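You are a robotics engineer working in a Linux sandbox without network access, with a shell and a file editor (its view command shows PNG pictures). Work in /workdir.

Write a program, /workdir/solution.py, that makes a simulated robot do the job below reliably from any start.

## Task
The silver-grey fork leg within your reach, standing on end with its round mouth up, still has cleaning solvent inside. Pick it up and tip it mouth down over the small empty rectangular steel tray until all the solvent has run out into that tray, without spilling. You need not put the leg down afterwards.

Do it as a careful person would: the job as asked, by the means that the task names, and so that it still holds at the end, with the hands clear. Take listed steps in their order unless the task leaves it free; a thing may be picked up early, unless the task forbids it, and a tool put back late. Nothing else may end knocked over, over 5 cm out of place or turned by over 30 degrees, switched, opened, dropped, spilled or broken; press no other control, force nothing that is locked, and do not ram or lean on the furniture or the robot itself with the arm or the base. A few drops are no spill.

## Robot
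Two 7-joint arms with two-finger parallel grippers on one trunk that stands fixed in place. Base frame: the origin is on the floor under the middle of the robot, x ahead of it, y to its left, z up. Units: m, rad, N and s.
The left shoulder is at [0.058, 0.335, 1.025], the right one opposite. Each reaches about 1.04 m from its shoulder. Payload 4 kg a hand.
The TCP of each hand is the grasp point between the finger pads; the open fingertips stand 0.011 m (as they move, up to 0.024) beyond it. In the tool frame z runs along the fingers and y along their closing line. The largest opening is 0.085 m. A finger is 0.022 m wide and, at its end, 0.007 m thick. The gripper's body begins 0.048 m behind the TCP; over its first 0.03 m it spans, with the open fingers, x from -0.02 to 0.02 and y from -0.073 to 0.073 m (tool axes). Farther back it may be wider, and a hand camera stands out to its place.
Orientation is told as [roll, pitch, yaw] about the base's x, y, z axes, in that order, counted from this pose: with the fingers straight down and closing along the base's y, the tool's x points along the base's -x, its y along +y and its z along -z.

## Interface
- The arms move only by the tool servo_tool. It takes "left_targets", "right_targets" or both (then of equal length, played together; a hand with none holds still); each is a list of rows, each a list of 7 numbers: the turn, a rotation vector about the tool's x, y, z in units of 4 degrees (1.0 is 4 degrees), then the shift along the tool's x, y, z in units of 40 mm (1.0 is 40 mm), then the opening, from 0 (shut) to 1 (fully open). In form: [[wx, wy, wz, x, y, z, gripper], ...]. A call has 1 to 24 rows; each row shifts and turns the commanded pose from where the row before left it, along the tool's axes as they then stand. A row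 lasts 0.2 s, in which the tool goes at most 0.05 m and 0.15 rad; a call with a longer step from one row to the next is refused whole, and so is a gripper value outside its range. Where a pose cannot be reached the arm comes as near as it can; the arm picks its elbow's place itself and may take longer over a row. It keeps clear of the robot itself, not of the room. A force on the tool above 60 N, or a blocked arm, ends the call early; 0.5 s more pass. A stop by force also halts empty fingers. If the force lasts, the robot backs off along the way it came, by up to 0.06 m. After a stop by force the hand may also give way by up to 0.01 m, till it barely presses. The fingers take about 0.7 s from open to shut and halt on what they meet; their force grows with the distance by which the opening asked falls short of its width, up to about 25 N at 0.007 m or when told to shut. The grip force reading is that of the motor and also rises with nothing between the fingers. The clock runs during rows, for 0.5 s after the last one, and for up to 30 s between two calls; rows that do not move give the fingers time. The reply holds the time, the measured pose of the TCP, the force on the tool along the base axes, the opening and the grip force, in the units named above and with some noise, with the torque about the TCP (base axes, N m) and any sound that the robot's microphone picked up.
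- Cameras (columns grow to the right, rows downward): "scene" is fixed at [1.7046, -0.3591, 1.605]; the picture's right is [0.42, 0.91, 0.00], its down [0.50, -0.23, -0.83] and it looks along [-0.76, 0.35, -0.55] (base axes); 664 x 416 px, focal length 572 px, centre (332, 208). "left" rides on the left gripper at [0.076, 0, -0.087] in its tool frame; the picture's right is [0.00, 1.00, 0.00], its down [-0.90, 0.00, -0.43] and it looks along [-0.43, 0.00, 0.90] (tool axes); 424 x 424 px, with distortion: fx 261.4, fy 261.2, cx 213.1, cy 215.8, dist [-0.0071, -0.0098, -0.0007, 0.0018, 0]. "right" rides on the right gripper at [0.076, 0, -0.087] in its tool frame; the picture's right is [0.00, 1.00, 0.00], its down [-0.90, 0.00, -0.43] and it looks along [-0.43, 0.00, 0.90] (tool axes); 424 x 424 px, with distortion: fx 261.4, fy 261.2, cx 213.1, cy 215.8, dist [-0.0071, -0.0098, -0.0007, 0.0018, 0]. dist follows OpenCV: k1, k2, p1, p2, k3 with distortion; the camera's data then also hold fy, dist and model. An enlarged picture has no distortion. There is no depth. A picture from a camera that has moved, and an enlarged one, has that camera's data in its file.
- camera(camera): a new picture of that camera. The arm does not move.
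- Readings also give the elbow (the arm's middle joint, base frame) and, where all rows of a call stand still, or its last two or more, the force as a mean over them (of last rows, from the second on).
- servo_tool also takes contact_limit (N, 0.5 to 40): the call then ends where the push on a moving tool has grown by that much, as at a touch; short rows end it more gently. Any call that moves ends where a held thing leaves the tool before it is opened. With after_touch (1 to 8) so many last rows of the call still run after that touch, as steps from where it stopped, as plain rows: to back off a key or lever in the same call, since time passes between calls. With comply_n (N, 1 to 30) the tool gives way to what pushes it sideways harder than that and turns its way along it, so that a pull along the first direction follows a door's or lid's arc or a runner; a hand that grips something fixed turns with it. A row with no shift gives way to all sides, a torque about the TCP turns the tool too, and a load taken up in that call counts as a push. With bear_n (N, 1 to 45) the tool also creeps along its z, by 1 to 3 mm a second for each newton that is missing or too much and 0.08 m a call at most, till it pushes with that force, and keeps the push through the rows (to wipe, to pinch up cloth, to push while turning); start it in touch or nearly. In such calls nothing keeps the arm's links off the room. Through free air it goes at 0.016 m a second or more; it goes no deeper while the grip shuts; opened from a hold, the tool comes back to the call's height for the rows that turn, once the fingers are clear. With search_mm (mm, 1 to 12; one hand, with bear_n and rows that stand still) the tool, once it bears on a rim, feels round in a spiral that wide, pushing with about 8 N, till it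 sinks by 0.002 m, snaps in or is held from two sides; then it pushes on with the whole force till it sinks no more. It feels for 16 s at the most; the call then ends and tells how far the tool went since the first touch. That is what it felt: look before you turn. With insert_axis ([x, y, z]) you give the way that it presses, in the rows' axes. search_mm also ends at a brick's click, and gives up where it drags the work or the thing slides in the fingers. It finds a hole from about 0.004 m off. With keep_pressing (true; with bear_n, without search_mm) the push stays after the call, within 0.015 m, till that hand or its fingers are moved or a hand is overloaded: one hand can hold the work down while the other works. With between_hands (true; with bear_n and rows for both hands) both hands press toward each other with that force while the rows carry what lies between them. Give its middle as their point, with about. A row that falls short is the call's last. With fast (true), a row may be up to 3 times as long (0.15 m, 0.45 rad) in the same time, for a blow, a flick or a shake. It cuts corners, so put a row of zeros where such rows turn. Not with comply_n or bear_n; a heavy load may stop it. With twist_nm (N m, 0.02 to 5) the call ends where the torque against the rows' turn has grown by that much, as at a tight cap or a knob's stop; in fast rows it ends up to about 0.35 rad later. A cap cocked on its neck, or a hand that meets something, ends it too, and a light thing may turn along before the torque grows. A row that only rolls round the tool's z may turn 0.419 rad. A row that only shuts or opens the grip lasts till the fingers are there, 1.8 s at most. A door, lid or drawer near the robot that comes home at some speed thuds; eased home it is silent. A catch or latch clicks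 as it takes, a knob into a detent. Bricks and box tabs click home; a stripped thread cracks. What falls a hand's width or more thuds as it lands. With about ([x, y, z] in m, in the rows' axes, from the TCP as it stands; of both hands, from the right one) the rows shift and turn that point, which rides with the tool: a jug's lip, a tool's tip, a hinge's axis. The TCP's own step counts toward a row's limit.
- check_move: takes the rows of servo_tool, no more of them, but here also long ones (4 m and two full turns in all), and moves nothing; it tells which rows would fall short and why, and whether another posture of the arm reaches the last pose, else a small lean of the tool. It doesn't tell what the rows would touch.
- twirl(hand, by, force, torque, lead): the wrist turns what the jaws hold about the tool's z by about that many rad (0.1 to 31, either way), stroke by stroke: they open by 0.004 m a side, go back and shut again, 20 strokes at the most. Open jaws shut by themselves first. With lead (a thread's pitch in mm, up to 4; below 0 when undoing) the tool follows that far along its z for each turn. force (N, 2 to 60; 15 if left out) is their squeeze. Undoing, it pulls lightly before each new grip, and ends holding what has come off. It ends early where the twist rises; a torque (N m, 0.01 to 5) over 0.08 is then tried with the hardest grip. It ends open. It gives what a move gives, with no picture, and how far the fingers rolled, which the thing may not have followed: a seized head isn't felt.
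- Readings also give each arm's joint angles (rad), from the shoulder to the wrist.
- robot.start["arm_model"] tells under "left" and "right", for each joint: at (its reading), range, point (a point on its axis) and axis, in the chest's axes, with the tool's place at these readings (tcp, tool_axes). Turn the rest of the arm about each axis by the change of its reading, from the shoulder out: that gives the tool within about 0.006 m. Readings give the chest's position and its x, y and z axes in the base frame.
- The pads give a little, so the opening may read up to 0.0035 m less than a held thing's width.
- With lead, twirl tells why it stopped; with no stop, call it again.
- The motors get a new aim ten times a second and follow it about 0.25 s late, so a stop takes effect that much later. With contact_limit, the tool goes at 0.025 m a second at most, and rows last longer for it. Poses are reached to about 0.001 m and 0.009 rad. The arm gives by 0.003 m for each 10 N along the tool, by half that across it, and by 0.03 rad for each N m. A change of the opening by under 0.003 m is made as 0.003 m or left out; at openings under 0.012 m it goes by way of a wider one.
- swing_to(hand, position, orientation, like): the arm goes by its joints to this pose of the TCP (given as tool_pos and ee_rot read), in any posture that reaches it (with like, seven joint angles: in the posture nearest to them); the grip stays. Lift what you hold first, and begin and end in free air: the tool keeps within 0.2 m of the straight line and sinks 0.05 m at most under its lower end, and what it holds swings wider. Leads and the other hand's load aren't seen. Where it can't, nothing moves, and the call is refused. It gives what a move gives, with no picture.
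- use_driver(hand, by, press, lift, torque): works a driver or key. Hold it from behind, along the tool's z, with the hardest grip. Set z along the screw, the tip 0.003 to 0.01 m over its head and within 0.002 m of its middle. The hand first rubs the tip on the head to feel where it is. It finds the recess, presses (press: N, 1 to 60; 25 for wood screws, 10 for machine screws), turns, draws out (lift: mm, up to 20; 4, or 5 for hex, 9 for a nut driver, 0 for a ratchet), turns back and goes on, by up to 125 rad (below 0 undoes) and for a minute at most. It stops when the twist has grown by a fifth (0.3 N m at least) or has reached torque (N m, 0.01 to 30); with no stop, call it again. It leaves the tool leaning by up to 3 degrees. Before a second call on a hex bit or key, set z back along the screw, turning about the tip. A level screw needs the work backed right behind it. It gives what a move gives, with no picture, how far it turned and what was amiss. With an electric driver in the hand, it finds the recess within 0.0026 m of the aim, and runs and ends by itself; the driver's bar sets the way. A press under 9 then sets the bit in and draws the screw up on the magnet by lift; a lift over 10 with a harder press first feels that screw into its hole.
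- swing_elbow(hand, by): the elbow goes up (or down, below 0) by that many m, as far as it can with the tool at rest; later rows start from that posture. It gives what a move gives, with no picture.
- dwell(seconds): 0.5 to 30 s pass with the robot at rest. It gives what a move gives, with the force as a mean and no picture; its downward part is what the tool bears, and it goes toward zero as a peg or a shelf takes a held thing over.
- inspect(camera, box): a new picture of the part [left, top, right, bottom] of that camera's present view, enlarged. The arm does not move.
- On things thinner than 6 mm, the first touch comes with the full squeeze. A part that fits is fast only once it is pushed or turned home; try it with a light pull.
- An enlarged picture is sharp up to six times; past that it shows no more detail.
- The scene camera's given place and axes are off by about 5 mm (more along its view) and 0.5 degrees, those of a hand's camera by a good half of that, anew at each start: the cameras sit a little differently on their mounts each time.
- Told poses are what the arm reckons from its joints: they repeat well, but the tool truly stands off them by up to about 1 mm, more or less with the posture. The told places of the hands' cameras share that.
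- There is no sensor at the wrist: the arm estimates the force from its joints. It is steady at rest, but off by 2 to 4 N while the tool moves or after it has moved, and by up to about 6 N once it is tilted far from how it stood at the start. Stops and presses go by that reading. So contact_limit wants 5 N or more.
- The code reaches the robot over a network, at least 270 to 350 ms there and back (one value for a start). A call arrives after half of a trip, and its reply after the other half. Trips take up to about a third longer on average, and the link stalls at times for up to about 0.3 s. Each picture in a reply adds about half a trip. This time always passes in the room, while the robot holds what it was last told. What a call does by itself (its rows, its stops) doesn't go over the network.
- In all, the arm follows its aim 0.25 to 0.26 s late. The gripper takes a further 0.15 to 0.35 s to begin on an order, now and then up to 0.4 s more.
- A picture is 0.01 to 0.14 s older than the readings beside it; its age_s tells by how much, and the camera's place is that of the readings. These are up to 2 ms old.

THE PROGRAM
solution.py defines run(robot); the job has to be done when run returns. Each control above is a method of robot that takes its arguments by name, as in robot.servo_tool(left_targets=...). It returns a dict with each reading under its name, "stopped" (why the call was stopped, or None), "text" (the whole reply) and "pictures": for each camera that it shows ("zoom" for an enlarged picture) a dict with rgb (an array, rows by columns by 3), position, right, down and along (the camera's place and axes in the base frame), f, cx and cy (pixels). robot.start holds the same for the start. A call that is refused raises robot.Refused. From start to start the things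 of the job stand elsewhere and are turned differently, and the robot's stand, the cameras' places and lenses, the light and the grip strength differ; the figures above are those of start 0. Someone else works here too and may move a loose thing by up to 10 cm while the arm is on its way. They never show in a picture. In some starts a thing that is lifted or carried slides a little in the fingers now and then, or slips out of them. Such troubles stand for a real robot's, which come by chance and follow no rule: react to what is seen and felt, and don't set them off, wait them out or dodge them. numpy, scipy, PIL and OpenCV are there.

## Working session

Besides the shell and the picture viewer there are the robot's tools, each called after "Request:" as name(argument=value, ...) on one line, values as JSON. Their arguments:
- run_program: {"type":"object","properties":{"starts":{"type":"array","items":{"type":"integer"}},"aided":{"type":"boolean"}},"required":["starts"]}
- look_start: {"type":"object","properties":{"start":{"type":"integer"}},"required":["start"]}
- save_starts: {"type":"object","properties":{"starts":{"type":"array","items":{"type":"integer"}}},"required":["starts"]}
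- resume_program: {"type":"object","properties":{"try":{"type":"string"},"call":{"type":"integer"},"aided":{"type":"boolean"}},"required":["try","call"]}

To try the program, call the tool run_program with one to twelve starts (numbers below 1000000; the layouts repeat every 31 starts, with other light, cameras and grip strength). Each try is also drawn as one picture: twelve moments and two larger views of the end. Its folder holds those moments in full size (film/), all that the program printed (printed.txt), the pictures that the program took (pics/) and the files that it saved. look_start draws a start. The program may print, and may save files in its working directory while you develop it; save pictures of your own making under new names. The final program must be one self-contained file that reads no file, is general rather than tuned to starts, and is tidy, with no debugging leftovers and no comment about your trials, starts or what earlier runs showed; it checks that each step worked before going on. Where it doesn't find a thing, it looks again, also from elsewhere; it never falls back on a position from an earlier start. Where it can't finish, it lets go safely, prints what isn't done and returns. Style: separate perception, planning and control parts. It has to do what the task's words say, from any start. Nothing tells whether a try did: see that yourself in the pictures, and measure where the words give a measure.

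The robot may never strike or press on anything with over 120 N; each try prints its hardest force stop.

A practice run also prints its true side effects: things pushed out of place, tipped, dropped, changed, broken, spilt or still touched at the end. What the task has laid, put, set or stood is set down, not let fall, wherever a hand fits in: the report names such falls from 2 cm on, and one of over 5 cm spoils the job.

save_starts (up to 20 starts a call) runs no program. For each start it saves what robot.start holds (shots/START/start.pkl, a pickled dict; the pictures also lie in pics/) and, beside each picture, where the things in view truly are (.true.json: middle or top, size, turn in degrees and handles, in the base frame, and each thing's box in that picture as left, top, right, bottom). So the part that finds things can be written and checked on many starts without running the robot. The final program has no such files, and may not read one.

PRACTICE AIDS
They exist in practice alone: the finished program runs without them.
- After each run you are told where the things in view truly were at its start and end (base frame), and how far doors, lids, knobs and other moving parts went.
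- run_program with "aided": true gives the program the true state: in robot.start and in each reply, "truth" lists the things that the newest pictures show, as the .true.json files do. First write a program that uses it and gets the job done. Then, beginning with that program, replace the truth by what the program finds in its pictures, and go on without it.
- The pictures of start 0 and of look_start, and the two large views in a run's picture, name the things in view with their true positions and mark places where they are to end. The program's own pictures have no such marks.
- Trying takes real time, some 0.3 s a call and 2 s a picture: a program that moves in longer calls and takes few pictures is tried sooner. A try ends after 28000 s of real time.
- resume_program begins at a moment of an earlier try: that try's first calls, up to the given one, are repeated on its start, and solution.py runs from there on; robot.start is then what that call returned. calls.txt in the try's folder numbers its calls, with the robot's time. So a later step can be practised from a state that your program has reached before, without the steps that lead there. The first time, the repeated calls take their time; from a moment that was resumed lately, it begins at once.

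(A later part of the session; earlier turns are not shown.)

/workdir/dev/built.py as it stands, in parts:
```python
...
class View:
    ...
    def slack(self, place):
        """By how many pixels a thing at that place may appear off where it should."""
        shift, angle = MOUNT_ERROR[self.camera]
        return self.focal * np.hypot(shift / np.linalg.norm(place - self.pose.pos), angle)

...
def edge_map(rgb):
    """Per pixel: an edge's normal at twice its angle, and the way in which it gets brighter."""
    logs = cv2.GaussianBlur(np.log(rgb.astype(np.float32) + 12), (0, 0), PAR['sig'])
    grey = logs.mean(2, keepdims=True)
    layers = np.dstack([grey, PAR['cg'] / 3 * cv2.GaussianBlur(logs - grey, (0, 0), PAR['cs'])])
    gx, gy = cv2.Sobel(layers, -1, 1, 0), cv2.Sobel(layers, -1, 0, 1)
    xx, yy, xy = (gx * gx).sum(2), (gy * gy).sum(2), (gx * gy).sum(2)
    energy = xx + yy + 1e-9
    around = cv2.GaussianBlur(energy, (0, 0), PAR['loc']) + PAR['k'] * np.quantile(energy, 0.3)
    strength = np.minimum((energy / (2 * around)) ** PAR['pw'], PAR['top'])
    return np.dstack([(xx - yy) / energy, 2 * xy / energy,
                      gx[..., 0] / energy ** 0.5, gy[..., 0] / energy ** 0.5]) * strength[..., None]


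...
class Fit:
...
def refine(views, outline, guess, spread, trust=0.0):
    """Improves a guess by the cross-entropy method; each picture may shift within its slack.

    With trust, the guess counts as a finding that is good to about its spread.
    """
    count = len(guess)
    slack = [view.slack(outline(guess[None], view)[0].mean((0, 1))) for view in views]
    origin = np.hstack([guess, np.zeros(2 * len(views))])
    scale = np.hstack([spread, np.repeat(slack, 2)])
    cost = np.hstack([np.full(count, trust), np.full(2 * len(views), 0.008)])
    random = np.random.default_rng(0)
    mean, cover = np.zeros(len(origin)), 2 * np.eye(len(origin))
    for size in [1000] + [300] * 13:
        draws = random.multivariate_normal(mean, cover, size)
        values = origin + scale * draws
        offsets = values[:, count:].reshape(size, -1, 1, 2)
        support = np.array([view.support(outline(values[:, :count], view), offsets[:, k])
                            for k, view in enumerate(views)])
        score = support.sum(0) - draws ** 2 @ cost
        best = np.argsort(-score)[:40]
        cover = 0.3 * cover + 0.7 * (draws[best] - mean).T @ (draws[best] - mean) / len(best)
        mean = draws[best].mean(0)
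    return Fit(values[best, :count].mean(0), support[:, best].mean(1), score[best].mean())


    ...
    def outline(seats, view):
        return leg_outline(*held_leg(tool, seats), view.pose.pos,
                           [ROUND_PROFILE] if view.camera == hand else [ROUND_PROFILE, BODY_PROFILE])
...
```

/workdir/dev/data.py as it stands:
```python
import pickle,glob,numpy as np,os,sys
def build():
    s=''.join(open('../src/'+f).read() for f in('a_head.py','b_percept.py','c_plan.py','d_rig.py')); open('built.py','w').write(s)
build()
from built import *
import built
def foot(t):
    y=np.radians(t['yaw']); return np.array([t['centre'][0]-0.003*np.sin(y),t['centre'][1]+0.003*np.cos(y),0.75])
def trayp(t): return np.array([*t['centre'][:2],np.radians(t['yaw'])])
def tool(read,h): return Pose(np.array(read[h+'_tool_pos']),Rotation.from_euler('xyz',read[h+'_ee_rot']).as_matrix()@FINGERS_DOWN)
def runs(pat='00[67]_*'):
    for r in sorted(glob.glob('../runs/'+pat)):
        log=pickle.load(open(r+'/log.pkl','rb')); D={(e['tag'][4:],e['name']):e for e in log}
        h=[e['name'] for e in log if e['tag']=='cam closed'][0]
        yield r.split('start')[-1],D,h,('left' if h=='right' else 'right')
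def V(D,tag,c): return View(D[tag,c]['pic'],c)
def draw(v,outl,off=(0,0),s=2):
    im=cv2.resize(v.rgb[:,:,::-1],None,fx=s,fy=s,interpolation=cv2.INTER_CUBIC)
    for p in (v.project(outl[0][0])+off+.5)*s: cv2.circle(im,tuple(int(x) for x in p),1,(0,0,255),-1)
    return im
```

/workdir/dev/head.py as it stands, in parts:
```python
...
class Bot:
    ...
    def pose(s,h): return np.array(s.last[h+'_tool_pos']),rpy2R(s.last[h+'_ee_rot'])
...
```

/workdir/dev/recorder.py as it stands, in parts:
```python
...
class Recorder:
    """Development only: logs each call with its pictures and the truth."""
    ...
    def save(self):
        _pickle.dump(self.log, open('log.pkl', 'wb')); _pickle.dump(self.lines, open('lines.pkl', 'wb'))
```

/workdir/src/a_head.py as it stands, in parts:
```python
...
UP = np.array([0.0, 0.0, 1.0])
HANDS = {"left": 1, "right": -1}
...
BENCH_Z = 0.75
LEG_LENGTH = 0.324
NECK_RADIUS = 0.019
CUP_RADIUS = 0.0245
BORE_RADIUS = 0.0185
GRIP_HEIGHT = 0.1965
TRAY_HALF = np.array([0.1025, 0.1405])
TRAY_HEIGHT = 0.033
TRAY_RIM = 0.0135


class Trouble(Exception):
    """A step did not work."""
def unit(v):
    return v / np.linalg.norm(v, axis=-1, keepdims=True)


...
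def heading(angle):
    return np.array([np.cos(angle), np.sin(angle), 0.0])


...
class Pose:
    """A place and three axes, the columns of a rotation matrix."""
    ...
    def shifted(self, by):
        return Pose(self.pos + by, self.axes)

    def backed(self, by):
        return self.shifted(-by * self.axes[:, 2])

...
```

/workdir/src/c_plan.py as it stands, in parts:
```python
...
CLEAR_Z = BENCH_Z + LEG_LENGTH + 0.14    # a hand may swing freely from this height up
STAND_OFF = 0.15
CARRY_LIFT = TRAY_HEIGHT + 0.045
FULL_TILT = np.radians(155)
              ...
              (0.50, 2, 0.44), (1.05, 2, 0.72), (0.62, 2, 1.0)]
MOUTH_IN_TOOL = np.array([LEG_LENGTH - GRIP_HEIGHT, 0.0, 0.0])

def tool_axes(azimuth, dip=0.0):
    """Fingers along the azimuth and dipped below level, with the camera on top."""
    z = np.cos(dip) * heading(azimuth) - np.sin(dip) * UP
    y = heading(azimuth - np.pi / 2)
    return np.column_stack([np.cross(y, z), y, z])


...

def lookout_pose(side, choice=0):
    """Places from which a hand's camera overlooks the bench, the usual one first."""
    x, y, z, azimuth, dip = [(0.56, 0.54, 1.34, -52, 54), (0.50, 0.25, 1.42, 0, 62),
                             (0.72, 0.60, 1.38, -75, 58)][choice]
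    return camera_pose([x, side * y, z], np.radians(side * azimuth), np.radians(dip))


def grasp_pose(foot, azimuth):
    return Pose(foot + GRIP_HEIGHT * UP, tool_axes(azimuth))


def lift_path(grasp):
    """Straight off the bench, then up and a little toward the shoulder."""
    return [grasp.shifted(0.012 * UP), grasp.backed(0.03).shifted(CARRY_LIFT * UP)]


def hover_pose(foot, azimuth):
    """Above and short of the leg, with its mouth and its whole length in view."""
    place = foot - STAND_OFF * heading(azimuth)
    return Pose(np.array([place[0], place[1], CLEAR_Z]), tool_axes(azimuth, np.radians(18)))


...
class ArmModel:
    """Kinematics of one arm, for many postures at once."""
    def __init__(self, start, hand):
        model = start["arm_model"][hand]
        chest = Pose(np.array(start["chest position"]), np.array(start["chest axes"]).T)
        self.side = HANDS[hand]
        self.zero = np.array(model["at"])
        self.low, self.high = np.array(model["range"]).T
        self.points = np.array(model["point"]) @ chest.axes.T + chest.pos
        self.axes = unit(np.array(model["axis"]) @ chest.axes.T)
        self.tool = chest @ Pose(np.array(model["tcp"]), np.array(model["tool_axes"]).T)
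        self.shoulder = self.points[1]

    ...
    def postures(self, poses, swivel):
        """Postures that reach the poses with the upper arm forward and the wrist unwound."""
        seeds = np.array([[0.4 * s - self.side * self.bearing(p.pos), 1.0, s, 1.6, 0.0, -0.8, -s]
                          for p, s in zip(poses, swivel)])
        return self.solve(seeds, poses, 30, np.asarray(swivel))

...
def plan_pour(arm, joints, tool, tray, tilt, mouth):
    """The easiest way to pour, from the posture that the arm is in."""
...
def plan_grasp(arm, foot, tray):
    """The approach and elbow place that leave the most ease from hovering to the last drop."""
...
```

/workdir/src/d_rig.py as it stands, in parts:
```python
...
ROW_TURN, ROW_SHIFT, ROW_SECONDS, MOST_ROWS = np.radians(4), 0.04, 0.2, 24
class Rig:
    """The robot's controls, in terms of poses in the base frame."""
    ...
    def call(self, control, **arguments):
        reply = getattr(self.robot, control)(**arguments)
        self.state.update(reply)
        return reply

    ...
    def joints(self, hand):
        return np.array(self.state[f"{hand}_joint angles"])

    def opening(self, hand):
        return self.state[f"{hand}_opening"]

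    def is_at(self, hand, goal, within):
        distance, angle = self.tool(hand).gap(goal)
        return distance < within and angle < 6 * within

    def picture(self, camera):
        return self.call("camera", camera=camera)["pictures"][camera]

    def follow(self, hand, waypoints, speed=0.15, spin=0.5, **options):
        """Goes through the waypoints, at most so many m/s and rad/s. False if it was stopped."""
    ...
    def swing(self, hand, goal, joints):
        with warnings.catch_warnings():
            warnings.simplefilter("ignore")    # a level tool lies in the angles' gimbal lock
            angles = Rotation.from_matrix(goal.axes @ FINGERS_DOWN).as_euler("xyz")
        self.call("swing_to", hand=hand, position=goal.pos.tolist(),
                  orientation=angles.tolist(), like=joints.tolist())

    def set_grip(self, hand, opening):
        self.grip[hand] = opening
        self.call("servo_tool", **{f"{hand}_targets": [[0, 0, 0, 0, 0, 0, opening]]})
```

```bash
cd /workdir; cat > src/b_percept.py <<'EOF'
# ---------------------------------------------------------------- perception

WITHIN_REACH = [(0.45, 1.12), (-0.62, 0.62)]
# How far a camera may sit off its told place and direction, in m and rad.
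MOUNT_ERROR = {"scene": (0.005, 0.009), "left": (0.003, 0.005), "right": (0.003, 0.005)}
# Stretches of the leg's outline: height and half width at both ends, and points to sample.
ROUND_PART = [((0.184, 0.0186), (0.259, 0.0186), 13), ((0.259, 0.0186), (0.287, 0.0241), 5),
              ((0.287, 0.0241), (0.322, 0.0241), 6)]
WHOLE_LEG = ROUND_PART + [((0.02, 0.0225), (0.175, 0.0225), 13)]


@dataclass
class Outline:
    """The edges of a thing in many poses, as points and tangents in the base frame."""
    points: np.ndarray
    tangents: np.ndarray
    bright_outside: np.ndarray    # per point: whether it is known to be brighter outside


@dataclass
class Fit:
    values: np.ndarray
    support: np.ndarray    # by each view
    score: float


def edge_map(rgb):
    """Per pixel: an edge's normal at twice its angle, and the way in which it gets brighter.

    Edges are rated against those around them, so that faint ones count and light doesn't.
    """
    logs = cv2.GaussianBlur(np.log(rgb.astype(np.float32) + 12), (0, 0), 1.0)
    grey = logs.mean(2, keepdims=True)
    layers = np.dstack([grey, cv2.GaussianBlur(logs - grey, (0, 0), 1.3)])
    gx, gy = cv2.Sobel(layers, -1, 1, 0), cv2.Sobel(layers, -1, 0, 1)
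    xx, yy, xy = (gx * gx).sum(2), (gy * gy).sum(2), (gx * gy).sum(2)
    energy = xx + yy + 1e-9
    around = cv2.GaussianBlur(energy, (0, 0), 3.0) + 3 * np.quantile(energy, 0.3)
    strength = np.sqrt(np.minimum(0.5 * energy / around, 1.0))
    return strength[..., None] * np.dstack([(xx - yy) / energy, 2 * xy / energy,
                                            gx[..., 0] / energy ** 0.5, gy[..., 0] / energy ** 0.5])


class View:
    """A picture without distortion, its camera and its edges."""

    def __init__(self, picture, camera):
        self.camera = camera
        self.pose = Pose(np.array(picture["position"]),
                         np.column_stack([picture[k] for k in ("right", "down", "along")]))
        self.focal = picture["f"]
        self.centre = np.array([picture["cx"], picture["cy"]]) - 0.5
        self.rgb = np.asarray(picture["rgb"])
        if "dist" in picture:
            lens = np.diag([self.focal, picture["fy"], 1.0])
            plain = np.diag([self.focal, self.focal, 1.0])
            lens[:2, 2] = plain[:2, 2] = self.centre
            self.rgb = cv2.undistort(self.rgb, lens, np.array(picture["dist"]), None, plain)
        self.edges = edge_map(self.rgb)

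    def project(self, points):
        local = (points - self.pose.pos) @ self.pose.axes
        return self.centre + self.focal * local[..., :2] / np.maximum(local[..., 2:], 0.01)

    def slack(self, place):
        """By how many pixels a thing at that place may appear off where it should."""
        shift, angle = MOUNT_ERROR[self.camera]
        return self.focal * np.hypot(shift / np.linalg.norm(place - self.pose.pos), angle)

    def support(self, outline, offsets=0.0):
        """How well the picture bears out each pose of an outline: 0 not at all, 1 fully."""
        pixels = self.project(outline.points)
        du, dv = np.moveaxis(self.project(outline.points + 0.001 * outline.tangents) - pixels, 2, 0)
        du, dv = (du, dv) / (np.hypot(du, dv) + 1e-9)
        pixels = (pixels + offsets).astype(np.float32)
        found = cv2.remap(self.edges, pixels, None, cv2.INTER_LINEAR)
        either_way = (dv * dv - du * du) * found[..., 0] - 2 * du * dv * found[..., 1]
        one_way = du * found[..., 3] - dv * found[..., 2]
        in_view = np.all((pixels > 0) & (pixels < self.rgb.shape[1::-1]), 2).sum(1)
        return (np.where(outline.bright_outside, one_way, either_way).sum(1)
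                / np.maximum(in_view, 0.6 * len(outline.bright_outside)))


def on_bench(places):
    return np.insert(places[..., :2], 2, BENCH_Z, axis=-1)


def leg_outline(feet, axes, eye, stretches):
    """Both flanks of the leg as seen from a place, and both edges of its mouth."""
    height, radius, slope = np.vstack([
        np.insert(np.linspace(low, high, 2 * count + 1)[1::2], 2,
                  (high[1] - low[1]) / (high[0] - low[0]), axis=1)
        for low, high, count in stretches]).T[..., None]
    feet, axes = feet[:, None], axes[:, None]
    eye_height = np.sum((eye - feet) * axes, 2, keepdims=True)
    toward = eye - feet - eye_height * axes
    distance = np.linalg.norm(toward, axis=2, keepdims=True)
    toward /= distance
    across = np.cross(axes, toward)
    cosine = np.clip((radius + slope * (eye_height - height)) / distance, -1, 1)
    points, tangents = [], []
    for flank in (1, -1):
        outward = cosine * toward + flank * np.sqrt(1 - cosine ** 2) * across
        points.append(feet + height * axes + radius * outward)
        tangents.append(axes + slope * outward)
    angles = np.linspace(0, 2 * np.pi, 16, endpoint=False)[:, None]
    outward = np.cos(angles) * toward + np.sin(angles) * across
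    for ring in (CUP_RADIUS, BORE_RADIUS):
        points.append(feet + LEG_LENGTH * axes + ring * outward)
        tangents.append(np.cross(axes, outward))
    return Outline(np.hstack(points), np.hstack(tangents),
                   np.repeat([False, True], [2 * len(height) + len(angles), len(angles)]))


def standing_leg(places, view):
    """From close by, the square body's width would mislead, so it is left out."""
    close_by = view.pose.pos[2] < BENCH_Z + LEG_LENGTH
    return leg_outline(on_bench(places), np.tile(UP, (len(places), 1)), view.pose.pos,
                       ROUND_PART if close_by else WHOLE_LEG)


def held_leg(tool, seats):
    """Foot and axis of the leg for each seat: its slide, depth and pivot in the fingers."""
    slide, depth, pivot = seats.T[..., None]
    axes = np.cos(pivot) * tool.axes[:, 0] + np.sin(pivot) * tool.axes[:, 2]
    return tool.pos + depth * tool.axes[:, 2] - (GRIP_HEIGHT + slide) * axes, axes


def standing_tray(places, _view):
    """Both edges of the tray's rim, which is brighter than its wall, for each x, y and yaw."""
    straight = np.linspace(-0.85, 0.85, 5)
    spots = np.vstack([[(1, s) for s in straight], [(s, 1) for s in straight], [(1, 1), (-1, 1)]])
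    spots = np.vstack([spots, -spots])
    normals = unit(np.trunc(spots)) @ [1, 1j]
    core = spots * (TRAY_HALF - TRAY_CORNER) @ [1, 1j]
    spin = np.exp(1j * places[:, 2:])
    points = places[:, :2] @ [[1], [1j]] + spin * np.hstack(
        [core + radius * normals for radius in (TRAY_CORNER, TRAY_CORNER - TRAY_RIM)])
    along = 1j * spin * np.tile(normals, 2)
    level = np.zeros(points.shape)
    return Outline(np.dstack([points.real, points.imag, level + BENCH_Z + TRAY_HEIGHT]),
                   np.dstack([along.real, along.imag, level]), np.repeat([False, True], len(spots)))


def scan(views, model, ranges):
    """The likeliest few points of a grid over x, y and any further values."""
    grid = np.stack(np.meshgrid(*ranges, indexing="ij"), -1)
    rows = grid.reshape(-1, len(ranges))
    step, further = ranges[0][1] - ranges[0][0], ranges[2:]
    total = 0.0
    for view in views:
        support = np.hstack([view.support(model(chunk, view))
                             for chunk in np.array_split(rows, len(rows) // 500 + 1)])
        support = support.reshape(grid.shape[:-1])
        leeway = 1 + 2 * round(3 * MOUNT_ERROR[view.camera][0] / step)
        total += 0.2 * support + maximum_filter(support, [leeway] * 2 + [1] * len(further))
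    apart = [1 + 2 * round(0.04 / step)] * 2 + [2 * len(values) for values in further]
    peaks = np.flatnonzero(total == maximum_filter(total, apart))
    return list(rows[peaks[np.argsort(-total.ravel()[peaks])[:4]]])


def refine(views, model, guess, spread, trust=0.0):
    """Improves a guess by the cross-entropy method; each picture may shift within its slack.

    Trust is the support that it costs to stray from the guess by its spread.
    """
    count = len(guess)
    slack = [view.slack(model(guess[None], view).points.mean((0, 1))) for view in views]
    origin = np.hstack([guess, np.zeros(2 * len(views))])
    scale = np.hstack([spread, np.repeat(slack, 2)])
    cost = np.hstack([np.broadcast_to(trust, count), np.full(2 * len(views), 0.008)])
    random = np.random.default_rng(0)
    mean, cover = np.zeros(len(origin)), 2 * np.eye(len(origin))
    for size in [1000] + [300] * 13:
        draws = random.multivariate_normal(mean, cover, size)
        values = origin + scale * draws
        offsets = values[:, count:].reshape(size, -1, 1, 2)
        support = np.array([view.support(model(values[:, :count], view), offsets[:, k])
                            for k, view in enumerate(views)])
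        score = support.sum(0) - draws ** 2 @ cost
        best = np.argsort(-score)[:40]
        cover = 0.3 * cover + 0.7 * (draws[best] - mean).T @ (draws[best] - mean) / len(best)
        mean = draws[best].mean(0)
    return Fit(values[best, :count].mean(0), support[:, best].mean(1), score[best].mean())


def search(views, model, step, angles, spread, least, near):
    """The best fit within reach, or around an expected place; None if it is too poor."""
    area = WITHIN_REACH if near is None else [(value - 0.13, value + 0.13) for value in near[:2]]
    guesses = scan(views, model, [np.arange(*span, step) for span in area] + angles)
    if near is not None:
        guesses.append(near[:len(spread)])
    fit = max((refine(views, model, guess, spread) for guess in guesses), key=lambda f: f.score)
    return fit.values if fit.support.mean() > least else None


def find_leg(views, near=None):
    """The place of the standing leg's foot, or None."""
    place = search(views, standing_leg, 0.005, [], [0.005, 0.005], 0.36, near)
    return None if place is None else on_bench(place)


def find_tray(views, near=None):
    """The tray's x, y and yaw, or None."""
    return search(views, standing_tray, 0.012, [np.radians(np.arange(0, 180, 10))],
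                  [0.006, 0.006, 0.06], 0.45, near)


def find_seat(views, hand, tool, seat):
    """How the leg sits in the fingers now, given how it sat before, or None."""
    def model(seats, view):
        return leg_outline(*held_leg(tool, seats), view.pose.pos,
                           ROUND_PART if view.camera == hand else WHOLE_LEG)
    fit = refine(views, model, seat * [1, 0, 1], [0.008, 0.004, 0.12], [0.004, 0.02, 0.004])
    return fit.values if fit.support.mean() > 0.3 else None


EOF
python - <<'EOF'
s=open('/workdir/src/a_head.py').read()
s=s.replace("NECK_RADIUS = 0.019\n","NECK_WIDTH = 0.037\n").replace("TRAY_RIM = 0.0135","TRAY_RIM = 0.0135\nTRAY_CORNER = 0.036")
open('/workdir/src/a_head.py','w').write(s)
s=open('/workdir/src/c_plan.py').read()
s=s.replace("CARRY_LIFT = TRAY_HEIGHT + 0.045","CARRY_LIFT = TRAY_HEIGHT + 0.055")
s=s.replace('''def lookout_pose(side, choice=0):
    """Places from which a hand's camera overlooks the bench, the usual one first."""
    x, y, z, azimuth, dip = [(0.56, 0.54, 1.34, -52, 54), (0.50, 0.25, 1.42, 0, 62),
                             (0.72, 0.60, 1.38, -75, 58)][choice]
''','''def lookout_pose(side, choice):
    x, y, z, azimuth, dip = LOOKOUTS[choice % len(LOOKOUTS)]
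''').replace("MOUTH_IN_TOOL = np","""# Where the left hand's camera overlooks the bench (x, y, z, azimuth, dip); the right mirrors it.
LOOKOUTS = [(0.56, 0.54, 1.34, -52, 54), (0.72, 0.58, 1.38, -75, 58), (0.46, 0.42, 1.40, -28, 56)]
MOUTH_IN_TOOL = np""")
open('/workdir/src/c_plan.py','w').write(s)
EOF
cat > src/e_job.py <<'EOF'
ATTEMPTS = 6
# The tilts at which the aim is checked, and the degrees a second on the way to each.
TILT_STAGES = [(45, 20), (70, 15), (84, 6), (96, 5), (120, 15), (np.degrees(FULL_TILT), 20)]


class Job:
    """The steps of the job. One hand works while the other one's camera watches."""

    def __init__(self, robot):
        self.rig = Rig(robot)
        self.arms = {hand: ArmModel(robot.start, hand) for hand in HANDS}
        self.hand = self.watcher = None
        self.foot = self.tray = self.azimuth = self.pour_plan = None
        self.seat = np.zeros(3)

    def look(self, *cameras):
        return [View(self.rig.picture(camera), camera) for camera in cameras]

    def move(self, waypoints, **pace):
        if not (self.rig.follow(self.hand, waypoints, **pace)
                and self.rig.is_at(self.hand, waypoints[-1], 0.015)):
            raise Trouble("the arm did not get where it was sent")

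    def go_to_lookout(self, hand, choice):
        goal = lookout_pose(HANDS[hand], choice)
        self.rig.swing(hand, goal, self.arms[hand].postures([goal], [-0.7])[0][0])

    def survey(self, choice):
        """Finds the leg and the tray from a pair of lookouts."""
        for hand in HANDS:
            tool = self.rig.tool(hand)
            if tool.pos[2] < CLEAR_Z - 0.01:
                self.rig.follow(hand, [tool.shifted((CLEAR_Z - tool.pos[2]) * UP)])
        for hand in HANDS:
            self.go_to_lookout(hand, choice)
        views = self.look(*HANDS, "scene")
        self.foot, self.tray = find_leg(views), find_tray(views)
        if self.foot is None or self.tray is None:
            raise Trouble("no standing leg was seen" if self.foot is None else "no tray was seen")

    def check_leg(self):
        """Where the leg is seen now, which must be close to where it was."""
        foot = find_leg(self.look(self.hand, self.watcher, "scene"), self.foot)
        if foot is None or np.linalg.norm(foot - self.foot) > 0.018:
            raise Trouble("the leg is not where it was seen before")
        return foot

    def approach(self):
        """Brings the open fingers around the leg's neck, in short moves with a look after each."""
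        plans = {hand: plan_grasp(arm, self.foot, on_bench(self.tray))
                 for hand, arm in self.arms.items()}
        self.hand, self.watcher = sorted(plans, key=lambda hand: -plans[hand].ease)
        self.azimuth = plans[self.hand].azimuth
        self.rig.swing(self.hand, hover_pose(self.foot, self.azimuth),
                       plans[self.hand].hover_joints)
        self.foot = self.check_leg()
        for short in (STAND_OFF, 0.07, 0.0):
            self.move([grasp_pose(self.foot, self.azimuth).backed(short)])
            self.check_leg()

    def holds_leg(self):
        return self.rig.grip[self.hand] == 0 and self.rig.opening(self.hand) > 0.6 * NECK_WIDTH

    def pick_up(self):
        self.seat, self.pour_plan = np.zeros(3), None
        self.rig.set_grip(self.hand, 0.0)
        if abs(self.rig.opening(self.hand) - NECK_WIDTH) > 0.006:
            raise Trouble("the fingers did not close on the leg's neck")
        self.move(lift_path(grasp_pose(self.foot, self.azimuth)), speed=0.06)

    def track(self):
        """Sees how the leg sits in the fingers and where the tray is, and plans the pour anew
        if that has moved."""
        for choice in range(len(LOOKOUTS) + 1):
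            if not self.holds_leg():
                raise Trouble("the leg slipped out of the fingers")
            if choice:
                self.go_to_lookout(self.watcher, choice)
            views = self.look(self.hand, self.watcher, "scene")
            seat = find_seat(views, self.hand, self.rig.tool(self.hand), self.seat)
            tray = find_tray(views[1:], self.tray)
            if seat is not None and tray is not None:
                break
        else:
            raise Trouble("the held leg was not seen" if seat is None else "no tray was seen")
        self.seat = seat
        if self.pour_plan is None or np.linalg.norm(tray[:2] - self.tray[:2]) > 0.015:
            self.tray = tray
            self.pour_plan = plan_pour(self.arms[self.hand], self.rig.joints(self.hand),
                                       self.rig.tool(self.hand), on_bench(tray), self.tilt(),
                                       mouth_in_tool(seat))

    def tilt(self):
        return np.arccos(np.clip(self.rig.tool(self.hand).axes[2, 0], -1, 1))

    def pour_pose(self, tilt):
        return pour_pose(self.pour_plan.spot, self.pour_plan.azimuth, HANDS[self.hand], tilt,
                         mouth_in_tool(self.seat))

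    def tilt_to(self, tilt, rate):
        """Turns the leg about its mouth, at so many rad a second."""
        begin = self.tilt()
        rows = int(abs(tilt - begin) / (rate * ROW_SECONDS)) + 1
        self.move([self.pour_pose(angle) for angle in np.linspace(begin, tilt, rows + 1)[1:]])

    def aim(self):
        """Brings the mouth over the middle of the tray, and sees that it is there."""
        for _ in range(4):
            self.track()
            goal = self.pour_pose(self.tilt())
            if self.rig.is_at(self.hand, goal, 0.02):
                return
            self.move([goal], speed=0.1)
        raise Trouble("the mouth did not stay over the tray")

    def pour(self):
        self.aim()
        for tilt, rate in TILT_STAGES:
            self.tilt_to(np.radians(tilt), np.radians(rate))
            self.aim()

    def drain(self):
        self.rig.call("dwell", seconds=5)

    def put_back(self):
        """Stands the leg where it was taken from, feeling for the bench."""
        if self.tilt() > 0.1:
            self.tilt_to(0.0, np.radians(20))
        down = standing_pose(self.foot, self.azimuth, self.seat)
        if not self.rig.is_at(self.hand, down, 0.04):
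            self.move(lift_path(down)[-1:] + [down.shifted(0.025 * UP)], speed=0.08)
        self.rig.follow(self.hand, [down.shifted(-0.02 * UP)], speed=0.01, contact_limit=8)

    def withdraw(self):
        """Lets go of the leg, if it is held, and backs the hand off it."""
        if self.hand is None:
            return
        if self.holds_leg():
            self.put_back()
        self.rig.set_grip(self.hand, 1.0)
        tool = self.rig.tool(self.hand)
        depth = (tool.pos - self.foot) @ heading(self.azimuth)
        self.rig.follow(self.hand, [tool.backed(np.clip(STAND_OFF + depth, 0, STAND_OFF))])
        self.hand = None


def run(robot):
    job = Job(robot)
    for attempt in range(ATTEMPTS):
        try:
            job.survey(attempt)
            job.approach()
            job.pick_up()
            job.pour()
            job.drain()
            print("Done: the leg is held mouth down over the tray and has run dry.")
            return
        except (Trouble, robot.Refused) as trouble:
            print(f"Broke off: {trouble}.")
        try:
            job.withdraw()
        except (Trouble, robot.Refused) as trouble:
            print(f"The leg could not be stood down: {trouble}.")
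            break
    print("Not done: the solvent has not been drained into the tray.")
EOF
python - <<'EOF'
s=open('/workdir/src/c_plan.py').read()
s=s.replace('''def hover_pose(''','''def standing_pose(foot, azimuth, seat):
    """The tool pose at which the leg stands on that place, as it sits in the fingers."""
    slide, _, pivot = seat
    return Pose(foot + (GRIP_HEIGHT + slide) * UP, tool_axes(azimuth, pivot))


def mouth_in_tool(seat):
    foot, axis = held_leg(Pose(np.zeros(3), np.eye(3)), seat)
    return foot + LEG_LENGTH * axis


def hover_pose(''')
open('/workdir/src/c_plan.py','w').write(s)
s=open('/workdir/src/d_rig.py').read().rstrip()+"\n\n\n"
open('/workdir/src/d_rig.py','w').write(s)
EOF
cd dev; python - <<'EOF'
from data import *
# sign check of standing_pose and mouth_in_tool
seat=np.array([0.01,0,0.2]); p=standing_pose(np.array([.8,.1,.75]),0.3,seat); print(held_leg(p,seat), mouth_in_tool(seat))
import time
for n,D,h,o in runs():
    vs=[V(D,'survey',c) for c in('left','right','scene')]; T=D['survey','scene']['truth']; f=foot(T['fork leg'])
    a=find_leg(vs); b=find_tray(vs); s='%s %s %s'%(n,np.round((a-f)[:2]*1e3),np.round((b-trayp(T['small steel tray']))[:2]*1e3))
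    far=[V(D,'pre0.15',o),V(D,'pre0.15','scene')]; rng=np.random.default_rng(int(n))
    for tag in('hover','pre0.15','pre0.07','pre0'):
        vs=[V(D,tag,h)]+far; t=time.time()
        for d in (rng.normal(0,.004,3),heading(rng.uniform(0,7))*rng.uniform(0.02,0.1)):
            a=find_leg(vs,f+d); s+=' %s'%('None' if a is None else '%.0f'%(np.linalg.norm(a-f)*1e3))
        s+=' |'
    print(s,'%.1f'%(time.time()-t),flush=True)
EOF
```

```text
(array([0.72317672, 0.07623578, 0.7663009 ]), array([0.37202555, 0.11508099, 0.92106099])) [0.11515782 0.         0.02334365]
10 [1. 4.] [ 1. -5.] 4 3 | 3 4 | 4 5 | 2 2 | 2.0
11 [8. 1.] [ 2. -4.] 5 5 | 4 4 | 8 8 | 7 6 | 1.1
12 [-5. -3.] [-3. -8.] 5 5 | 10 9 | 5 5 | 7 5 | 1.3
2 [1. 3.] [-4.  3.] 4 4 | 3 4 | 4 4 | 3 4 | 1.3
3 [ 2. -1.] [ 0. -1.] 4 4 | 7 4 | 4 4 | 6 6 | 1.7
9 [2. 1.] [-2.  4.] 5 5 | 15 10 | 9 31 | 13 31 | 2.0
13 [2. 2.] [-1. -3.] 1 1 | 3 3 | 2 2 | 5 5 | 1.7
14 [ 4. -2.] [ 1. -6.] 6 6 | 7 7 | 7 7 | 5 6 | 1.9
15 [ 5. -5.] [2. 3.] 7 7 | 10 10 | 10 10 | 10 10 | 1.8
16 [ 0. -7.] [ 1. -0.] 7 7 | 2 2 | 3 3 | 4 4 | 1.8
17 [ 4. -3.] [ 0. -6.] 6 6 | 2 3 | 3 3 | 3 4 | 1.2
18 [ 2. -5.] [ 2. -0.] 5 5 | 6 2 | 1 1 | 2 2 | 2.0
19 [-0.  3.] [-2. -3.] 2 2 | 8 8 | 2 2 | 5 5 | 1.7
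31 [-0.  3.] [-3.  5.] 3 3 | 2 6 | 4 3 | 2 4 | 2.2
32 [-0. -0.] [-1.  2.] 5 5 | 6 5 | 7 7 | 7 1 | 1.4
35 [ 1. 10.] [ 9. -2.] 6 6 | 8 8 | 7 7 | 8 7 | 2.1
36 [ 3. -9.] [-1. -5.] 9 9 | 6 6 | 7 7 | 3 2 | 2.0
37 [ 2. -0.] [ 4. -7.] 2 2 | 3 3 | 3 3 | 4 3 | 1.0
```

```bash
cd /workdir; sed -i 's/tool_axes(azimuth, pivot))/tool_axes(azimuth, -pivot))/' src/c_plan.py; sed -i 's/self.foot) > 0.018/self.foot) > 0.02/' src/e_job.py
cat > dev/hooks.py <<'EOF'


# ---- development hooks
_run = run
NOTES = []
def _true_foot(rec):
    t = rec.T.get('fork leg')
    if not t: return None
    y = np.radians(t['yaw']); return np.array([t['centre'][0] - 0.003 * np.sin(y), t['centre'][1] + 0.003 * np.cos(y), 0.75])
def _wrap(name):
    f = getattr(Job, name)
    def g(self, *a, **k):
        rec = self.rig.robot; old = rec.tag; rec.tag = name + ('%d' % round(np.degrees(self.tilt())) if name in ('track',) else '')
        try: return f(self, *a, **k)
        finally:
            rec.tag = old
            NOTES.append(dict(step=name, hand=self.hand, foot=self.foot, tray=self.tray, seat=self.seat, truth=dict(rec.T), read=dict(rec.read), plan=self.pour_plan and (self.pour_plan.azimuth, self.pour_plan.spot)))
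    setattr(Job, name, g)
for _n in ('survey', 'check_leg', 'approach', 'pick_up', 'track', 'drain', 'put_back', 'withdraw'): _wrap(_n)
_search = search
def search(views, model, *a):
    r = _search(views, model, *a); NOTES.append(dict(step='search', model=model.__name__, result=r)); return r
_refine = refine
def refine(views, model, *a):
    r = _refine(views, model, *a); NOTES.append(dict(step='refine', model=model.__name__, values=r.values, support=r.support, score=r.score)); return r
def run(robot):
    rec = Recorder(robot)
    try: _run(rec)
    finally:
        rec.save(); _pickle.dump(NOTES, open('notes.pkl', 'wb'))
EOF
cat > dev/hook_zoom.py <<'EOF'
def _zoom(self, tag):
    rec = self.rig.robot; old = rec.tag
    for cam in (self.watcher, 'scene'):
        v = View([e for e in rec.log if e['name'] == cam][-1]['pic'], cam)
        c = on_bench(self.tray) + 0.05 * UP; p = v.project(c); r = v.focal * 0.16 / np.linalg.norm(c - v.pose.pos)
        H, W = v.rgb.shape[:2]
        rec.tag = 'z %s %s' % (cam, tag)
        self.rig.call('inspect', camera=cam, box=[int(max(p[0] - r, 0)), int(max(p[1] - r, 0)), int(min(p[0] + r, W)), int(min(p[1] + r, H))])
    rec.tag = old
_aim = Job.aim
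def aim(self):
    _aim(self); _zoom(self, '%d' % round(np.degrees(self.tilt())))
Job.aim = aim
def drain(self):
    for k in range(3):
        self.rig.call('dwell', seconds=1 + 2 * k); _zoom(self, 'end%d' % k)
Job.drain = drain
EOF
cat > dev/build.sh <<'EOF'
#!/bin/sh
cd /workdir
cat src/a_head.py src/b_percept.py src/c_plan.py src/d_rig.py src/e_job.py "$@" > solution.py
python -c "import ast;ast.parse(open('/workdir/solution.py').read())" && wc -l solution.py
EOF
chmod +x dev/build.sh; dev/build.sh dev/recorder.py dev/hooks.py dev/hook_zoom.py
```

```text
808 solution.py
```

Request:
run_program(starts=[0,4,7,8,9,45], aided=true)

```text
start 0: the program ran to its end; ended at 130 s after 79 calls; force stops 0; side effects: none; picture: runs/008_start0/film.png
truly, at the start (base frame, m): fork leg middle [0.809, 0.332, 0.912], turned 178.0 degrees; small steel tray middle [0.842, -0.092, 0.766], turned 20.0 degrees
truly, at the end (base frame, m): fork leg middle [0.852, -0.006, 0.992], turned 142.0 degrees; small steel tray middle [0.842, -0.092, 0.766], turned 20.0 degrees; wrench battery release key middle [1.063, -0.156, 0.783], turned to -0.0 degrees (shut 0.0, open 12.0); wrench battery middle [1.092, -0.11, 0.784], turned -133.0 degrees; wrench trigger middle [1.155, -0.202, 0.783], slid to -0.0 (shut 0.0, open 0.007); impact wrench middle [1.163, -0.2, 0.783], turned -133.0 degrees; wrench anvil middle [1.134, -0.314, 0.781], turned to 0.0 degrees (shut 0.0, open 360.0)
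truly, parts that move: wrench battery release key turns from 0 (shut) to 12 (open) degrees: -0 at the start, -0 to -0 on the way, -0 at the end; wrench trigger slides from 0 (shut) to 7 (open) mm: -0 at the start, -0 to -0 on the way, -0 at the end; wrench anvil turns from 0 (shut) to 360 (open) degrees: 0 at the start, 0 to 0 on the way, 0 at the end; wrench direction switch slides from 0 (shut) to 3 (open) mm: 0 at the start, 0 to 0 on the way, 0 at the end
Done: the leg is held mouth down over the tray and has run dry.

start 4: the program ran to its end; ended at 284 s after 164 calls; force stops 0; side effects: fork leg tipped; fork leg on the floor; picture: runs/008_start4/film.png
truly, at the start (base frame, m): fork leg middle [0.726, 0.232, 0.912], turned -173.0 degrees; small steel tray middle [0.812, -0.185, 0.766], turned 159.0 degrees
truly, at the end (base frame, m): fork leg middle [0.146, 0.345, 0.022], turned -177.0 degrees; small steel tray middle [0.812, -0.185, 0.766], turned 159.0 degrees
truly, parts that move: wrench battery release key turns from 0 (shut) to 12 (open) degrees: -0 at the start, -0 to -0 on the way, -0 at the end; wrench trigger slides from 0 (shut) to 7 (open) mm: -0 at the start, -0 to -0 on the way, -0 at the end; wrench anvil turns from 0 (shut) to 360 (open) degrees: 0 at the start, 0 to 0 on the way, 0 at the end; wrench direction switch slides from 0 (shut) to 3 (open) mm: 0 at the start, 0 to 0 on the way, 0 at the end
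Broke off: it found no way there; nothing moved.
Broke off: it found no way there; nothing moved.
Broke off: it found no way there; nothing moved.
Broke off: no standing leg was seen.
Broke off: it found no way there; nothing moved.
Broke off: no standing leg was seen.
Not done: the solvent has not been drained into the tray.

start 7: the program ran to its end; ended at 125 s after 79 calls; force stops 0; side effects: none; picture: runs/008_start7/film.png
truly, at the start (base frame, m): fork leg middle [0.754, 0.058, 0.912], turned 13.0 degrees; small steel tray middle [0.78, -0.16, 0.766], turned 0.0 degrees
truly, at the end (base frame, m): fork leg middle [0.78, -0.237, 0.989], turned 45.0 degrees; small steel tray middle [0.78, -0.16, 0.766], turned 0.0 degrees; wrench battery release key middle [0.963, -0.156, 0.783], turned to -0.0 degrees (shut 0.0, open 12.0); wrench battery middle [0.992, -0.11, 0.784], turned -133.0 degrees; green cloth middle [0.837, -0.456, 0.762], its own corners [[0.746, -0.48, 0.751], [0.824, -0.532, 0.751], [0.891, -0.422, 0.751], [0.733, -0.425, 0.751]], 46% lying open; wrench anvil middle [1.034, -0.314, 0.781], turned to 0.0 degrees (shut 0.0, open 360.0); wrench trigger middle [1.055, -0.202, 0.783], slid to -0.0 (shut 0.0, open 0.007); impact wrench middle [1.063, -0.2, 0.783], turned -133.0 degrees
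truly, parts that move: wrench battery release key turns from 0 (shut) to 12 (open) degrees: -0 at the start, -0 to -0 on the way, -0 at the end; wrench trigger slides from 0 (shut) to 7 (open) mm: -0 at the start, -0 to -0 on the way, -0 at the end; wrench anvil turns from 0 (shut) to 360 (open) degrees: 0 at the start, 0 to 0 on the way, 0 at the end; wrench direction switch slides from 0 (shut) to 3 (open) mm: 0 at the start, 0 to 0 on the way, 0 at the end
Done: the leg is held mouth down over the tray and has run dry.

start 8: the program ran to its end; ended at 121 s after 79 calls; force stops 0; side effects: none; picture: runs/008_start8/film.png
truly, at the start (base frame, m): fork leg middle [0.669, 0.076, 0.912], turned 85.0 degrees; small steel tray middle [0.743, -0.195, 0.766], turned 151.0 degrees
truly, at the end (base frame, m): fork leg middle [0.749, -0.288, 0.992], turned -1.0 degrees; small steel tray middle [0.743, -0.195, 0.766], turned 151.0 degrees; green cloth middle [0.837, -0.505, 0.762], its own corners [[0.746, -0.53, 0.751], [0.824, -0.582, 0.751], [0.891, -0.472, 0.751], [0.733, -0.475, 0.751]], 46% lying open; wrench battery middle [0.992, -0.159, 0.784], turned -133.0 degrees; wrench anvil middle [1.034, -0.364, 0.781], turned to 0.0 degrees (shut 0.0, open 360.0); wrench trigger middle [1.055, -0.252, 0.783], slid to -0.0 (shut 0.0, open 0.007); impact wrench middle [1.063, -0.25, 0.783], turned -133.0 degrees
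truly, parts that move: wrench trigger slides from 0 (shut) to 7 (open) mm: -0 at the start, -0 to -0 on the way, -0 at the end; wrench anvil turns from 0 (shut) to 360 (open) degrees: 0 at the start, 0 to 0 on the way, 0 at the end; wrench battery release key turns from 0 (shut) to 12 (open) degrees: -0 at the start, -0 to -0 on the way, -0 at the end; wrench direction switch slides from 0 (shut) to 3 (open) mm: 0 at the start, 0 to 0 on the way, 0 at the end
Done: the leg is held mouth down over the tray and has run dry.

start 9: the program ran to its end; ended at 177 s after 100 calls; force stops 0; side effects: none; picture: runs/008_start9/film.png
truly, at the start (base frame, m): fork leg middle [0.849, 0.383, 0.912], turned 40.0 degrees; small steel tray middle [0.817, -0.123, 0.766], turned 5.0 degrees
truly, at the end (base frame, m): fork leg middle [0.862, -0.048, 0.991], turned -31.0 degrees; small steel tray middle [0.817, -0.123, 0.766], turned 5.0 degrees; wrench battery release key middle [1.013, -0.106, 0.783], turned to -0.0 degrees (shut 0.0, open 12.0); wrench battery middle [1.042, -0.06, 0.784], turned -133.0 degrees; wrench trigger middle [1.105, -0.152, 0.783], slid to -0.0 (shut 0.0, open 0.007); wrench direction switch middle [1.133, -0.147, 0.783], slid to 0.0 (shut 0.0, open 0.003); impact wrench middle [1.113, -0.15, 0.783], turned -133.0 degrees; wrench anvil middle [1.084, -0.264, 0.781], turned to 0.0 degrees (shut 0.0, open 360.0); green cloth middle [0.887, -0.406, 0.762], its own corners [[0.796, -0.43, 0.751], [0.874, -0.482, 0.751], [0.941, -0.372, 0.751], [0.783, -0.375, 0.751]], 46% lying open
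truly, parts that move: wrench battery release key turns from 0 (shut) to 12 (open) degrees: -0 at the start, -0 to -0 on the way, -0 at the end; wrench trigger slides from 0 (shut) to 7 (open) mm: -0 at the start, -0 to -0 on the way, -0 at the end; wrench anvil turns from 0 (shut) to 360 (open) degrees: 0 at the start, 0 to 0 on the way, 0 at the end; wrench direction switch slides from 0 (shut) to 3 (open) mm: 0 at the start, 0 to 0 on the way, 0 at the end
Broke off: the leg is not where it was seen before.
Broke off: it found no way there; nothing moved.
Done: the leg is held mouth down over the tray and has run dry.

start 45: the program ran to its end; ended at 136 s after 79 calls; force stops 0; side effects: none; picture: runs/008_start45/film.png
truly, at the start (base frame, m): fork leg middle [0.83, 0.13, 0.912], turned 57.0 degrees; small steel tray middle [0.812, -0.083, 0.766], turned -93.0 degrees
truly, at the end (base frame, m): fork leg middle [0.842, -0.162, 0.989], turned -26.0 degrees; small steel tray middle [0.812, -0.083, 0.766], turned -93.0 degrees; wrench battery release key middle [1.013, -0.156, 0.783], turned to -0.0 degrees (shut 0.0, open 12.0); wrench battery middle [1.042, -0.11, 0.784], turned -133.0 degrees; wrench trigger middle [1.105, -0.202, 0.783], slid to -0.0 (shut 0.0, open 0.007); wrench direction switch middle [1.133, -0.197, 0.783], slid to 0.0 (shut 0.0, open 0.003); wrench anvil middle [1.084, -0.314, 0.781], turned to 0.0 degrees (shut 0.0, open 360.0); impact wrench middle [1.113, -0.2, 0.783], turned -133.0 degrees; green cloth middle [0.887, -0.456, 0.762], its own corners [[0.796, -0.48, 0.751], [0.874, -0.532, 0.751], [0.941, -0.422, 0.751], [0.783, -0.425, 0.751]], 46% lying open
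truly, parts that move: wrench trigger slides from 0 (shut) to 7 (open) mm: -0 at the start, -0 to -0 on the way, -0 at the end; wrench anvil turns from 0 (shut) to 360 (open) degrees: 0 at the start, 0 to 0 on the way, 0 at the end; wrench battery release key turns from 0 (shut) to 12 (open) degrees: -0 at the start, -0 to -0 on the way, -0 at the end; wrench direction switch slides from 0 (shut) to 3 (open) mm: 0 at the start, 0 to 0 on the way, 0 at the end
Done: the leg is held mouth down over the tray and has run dry.
```

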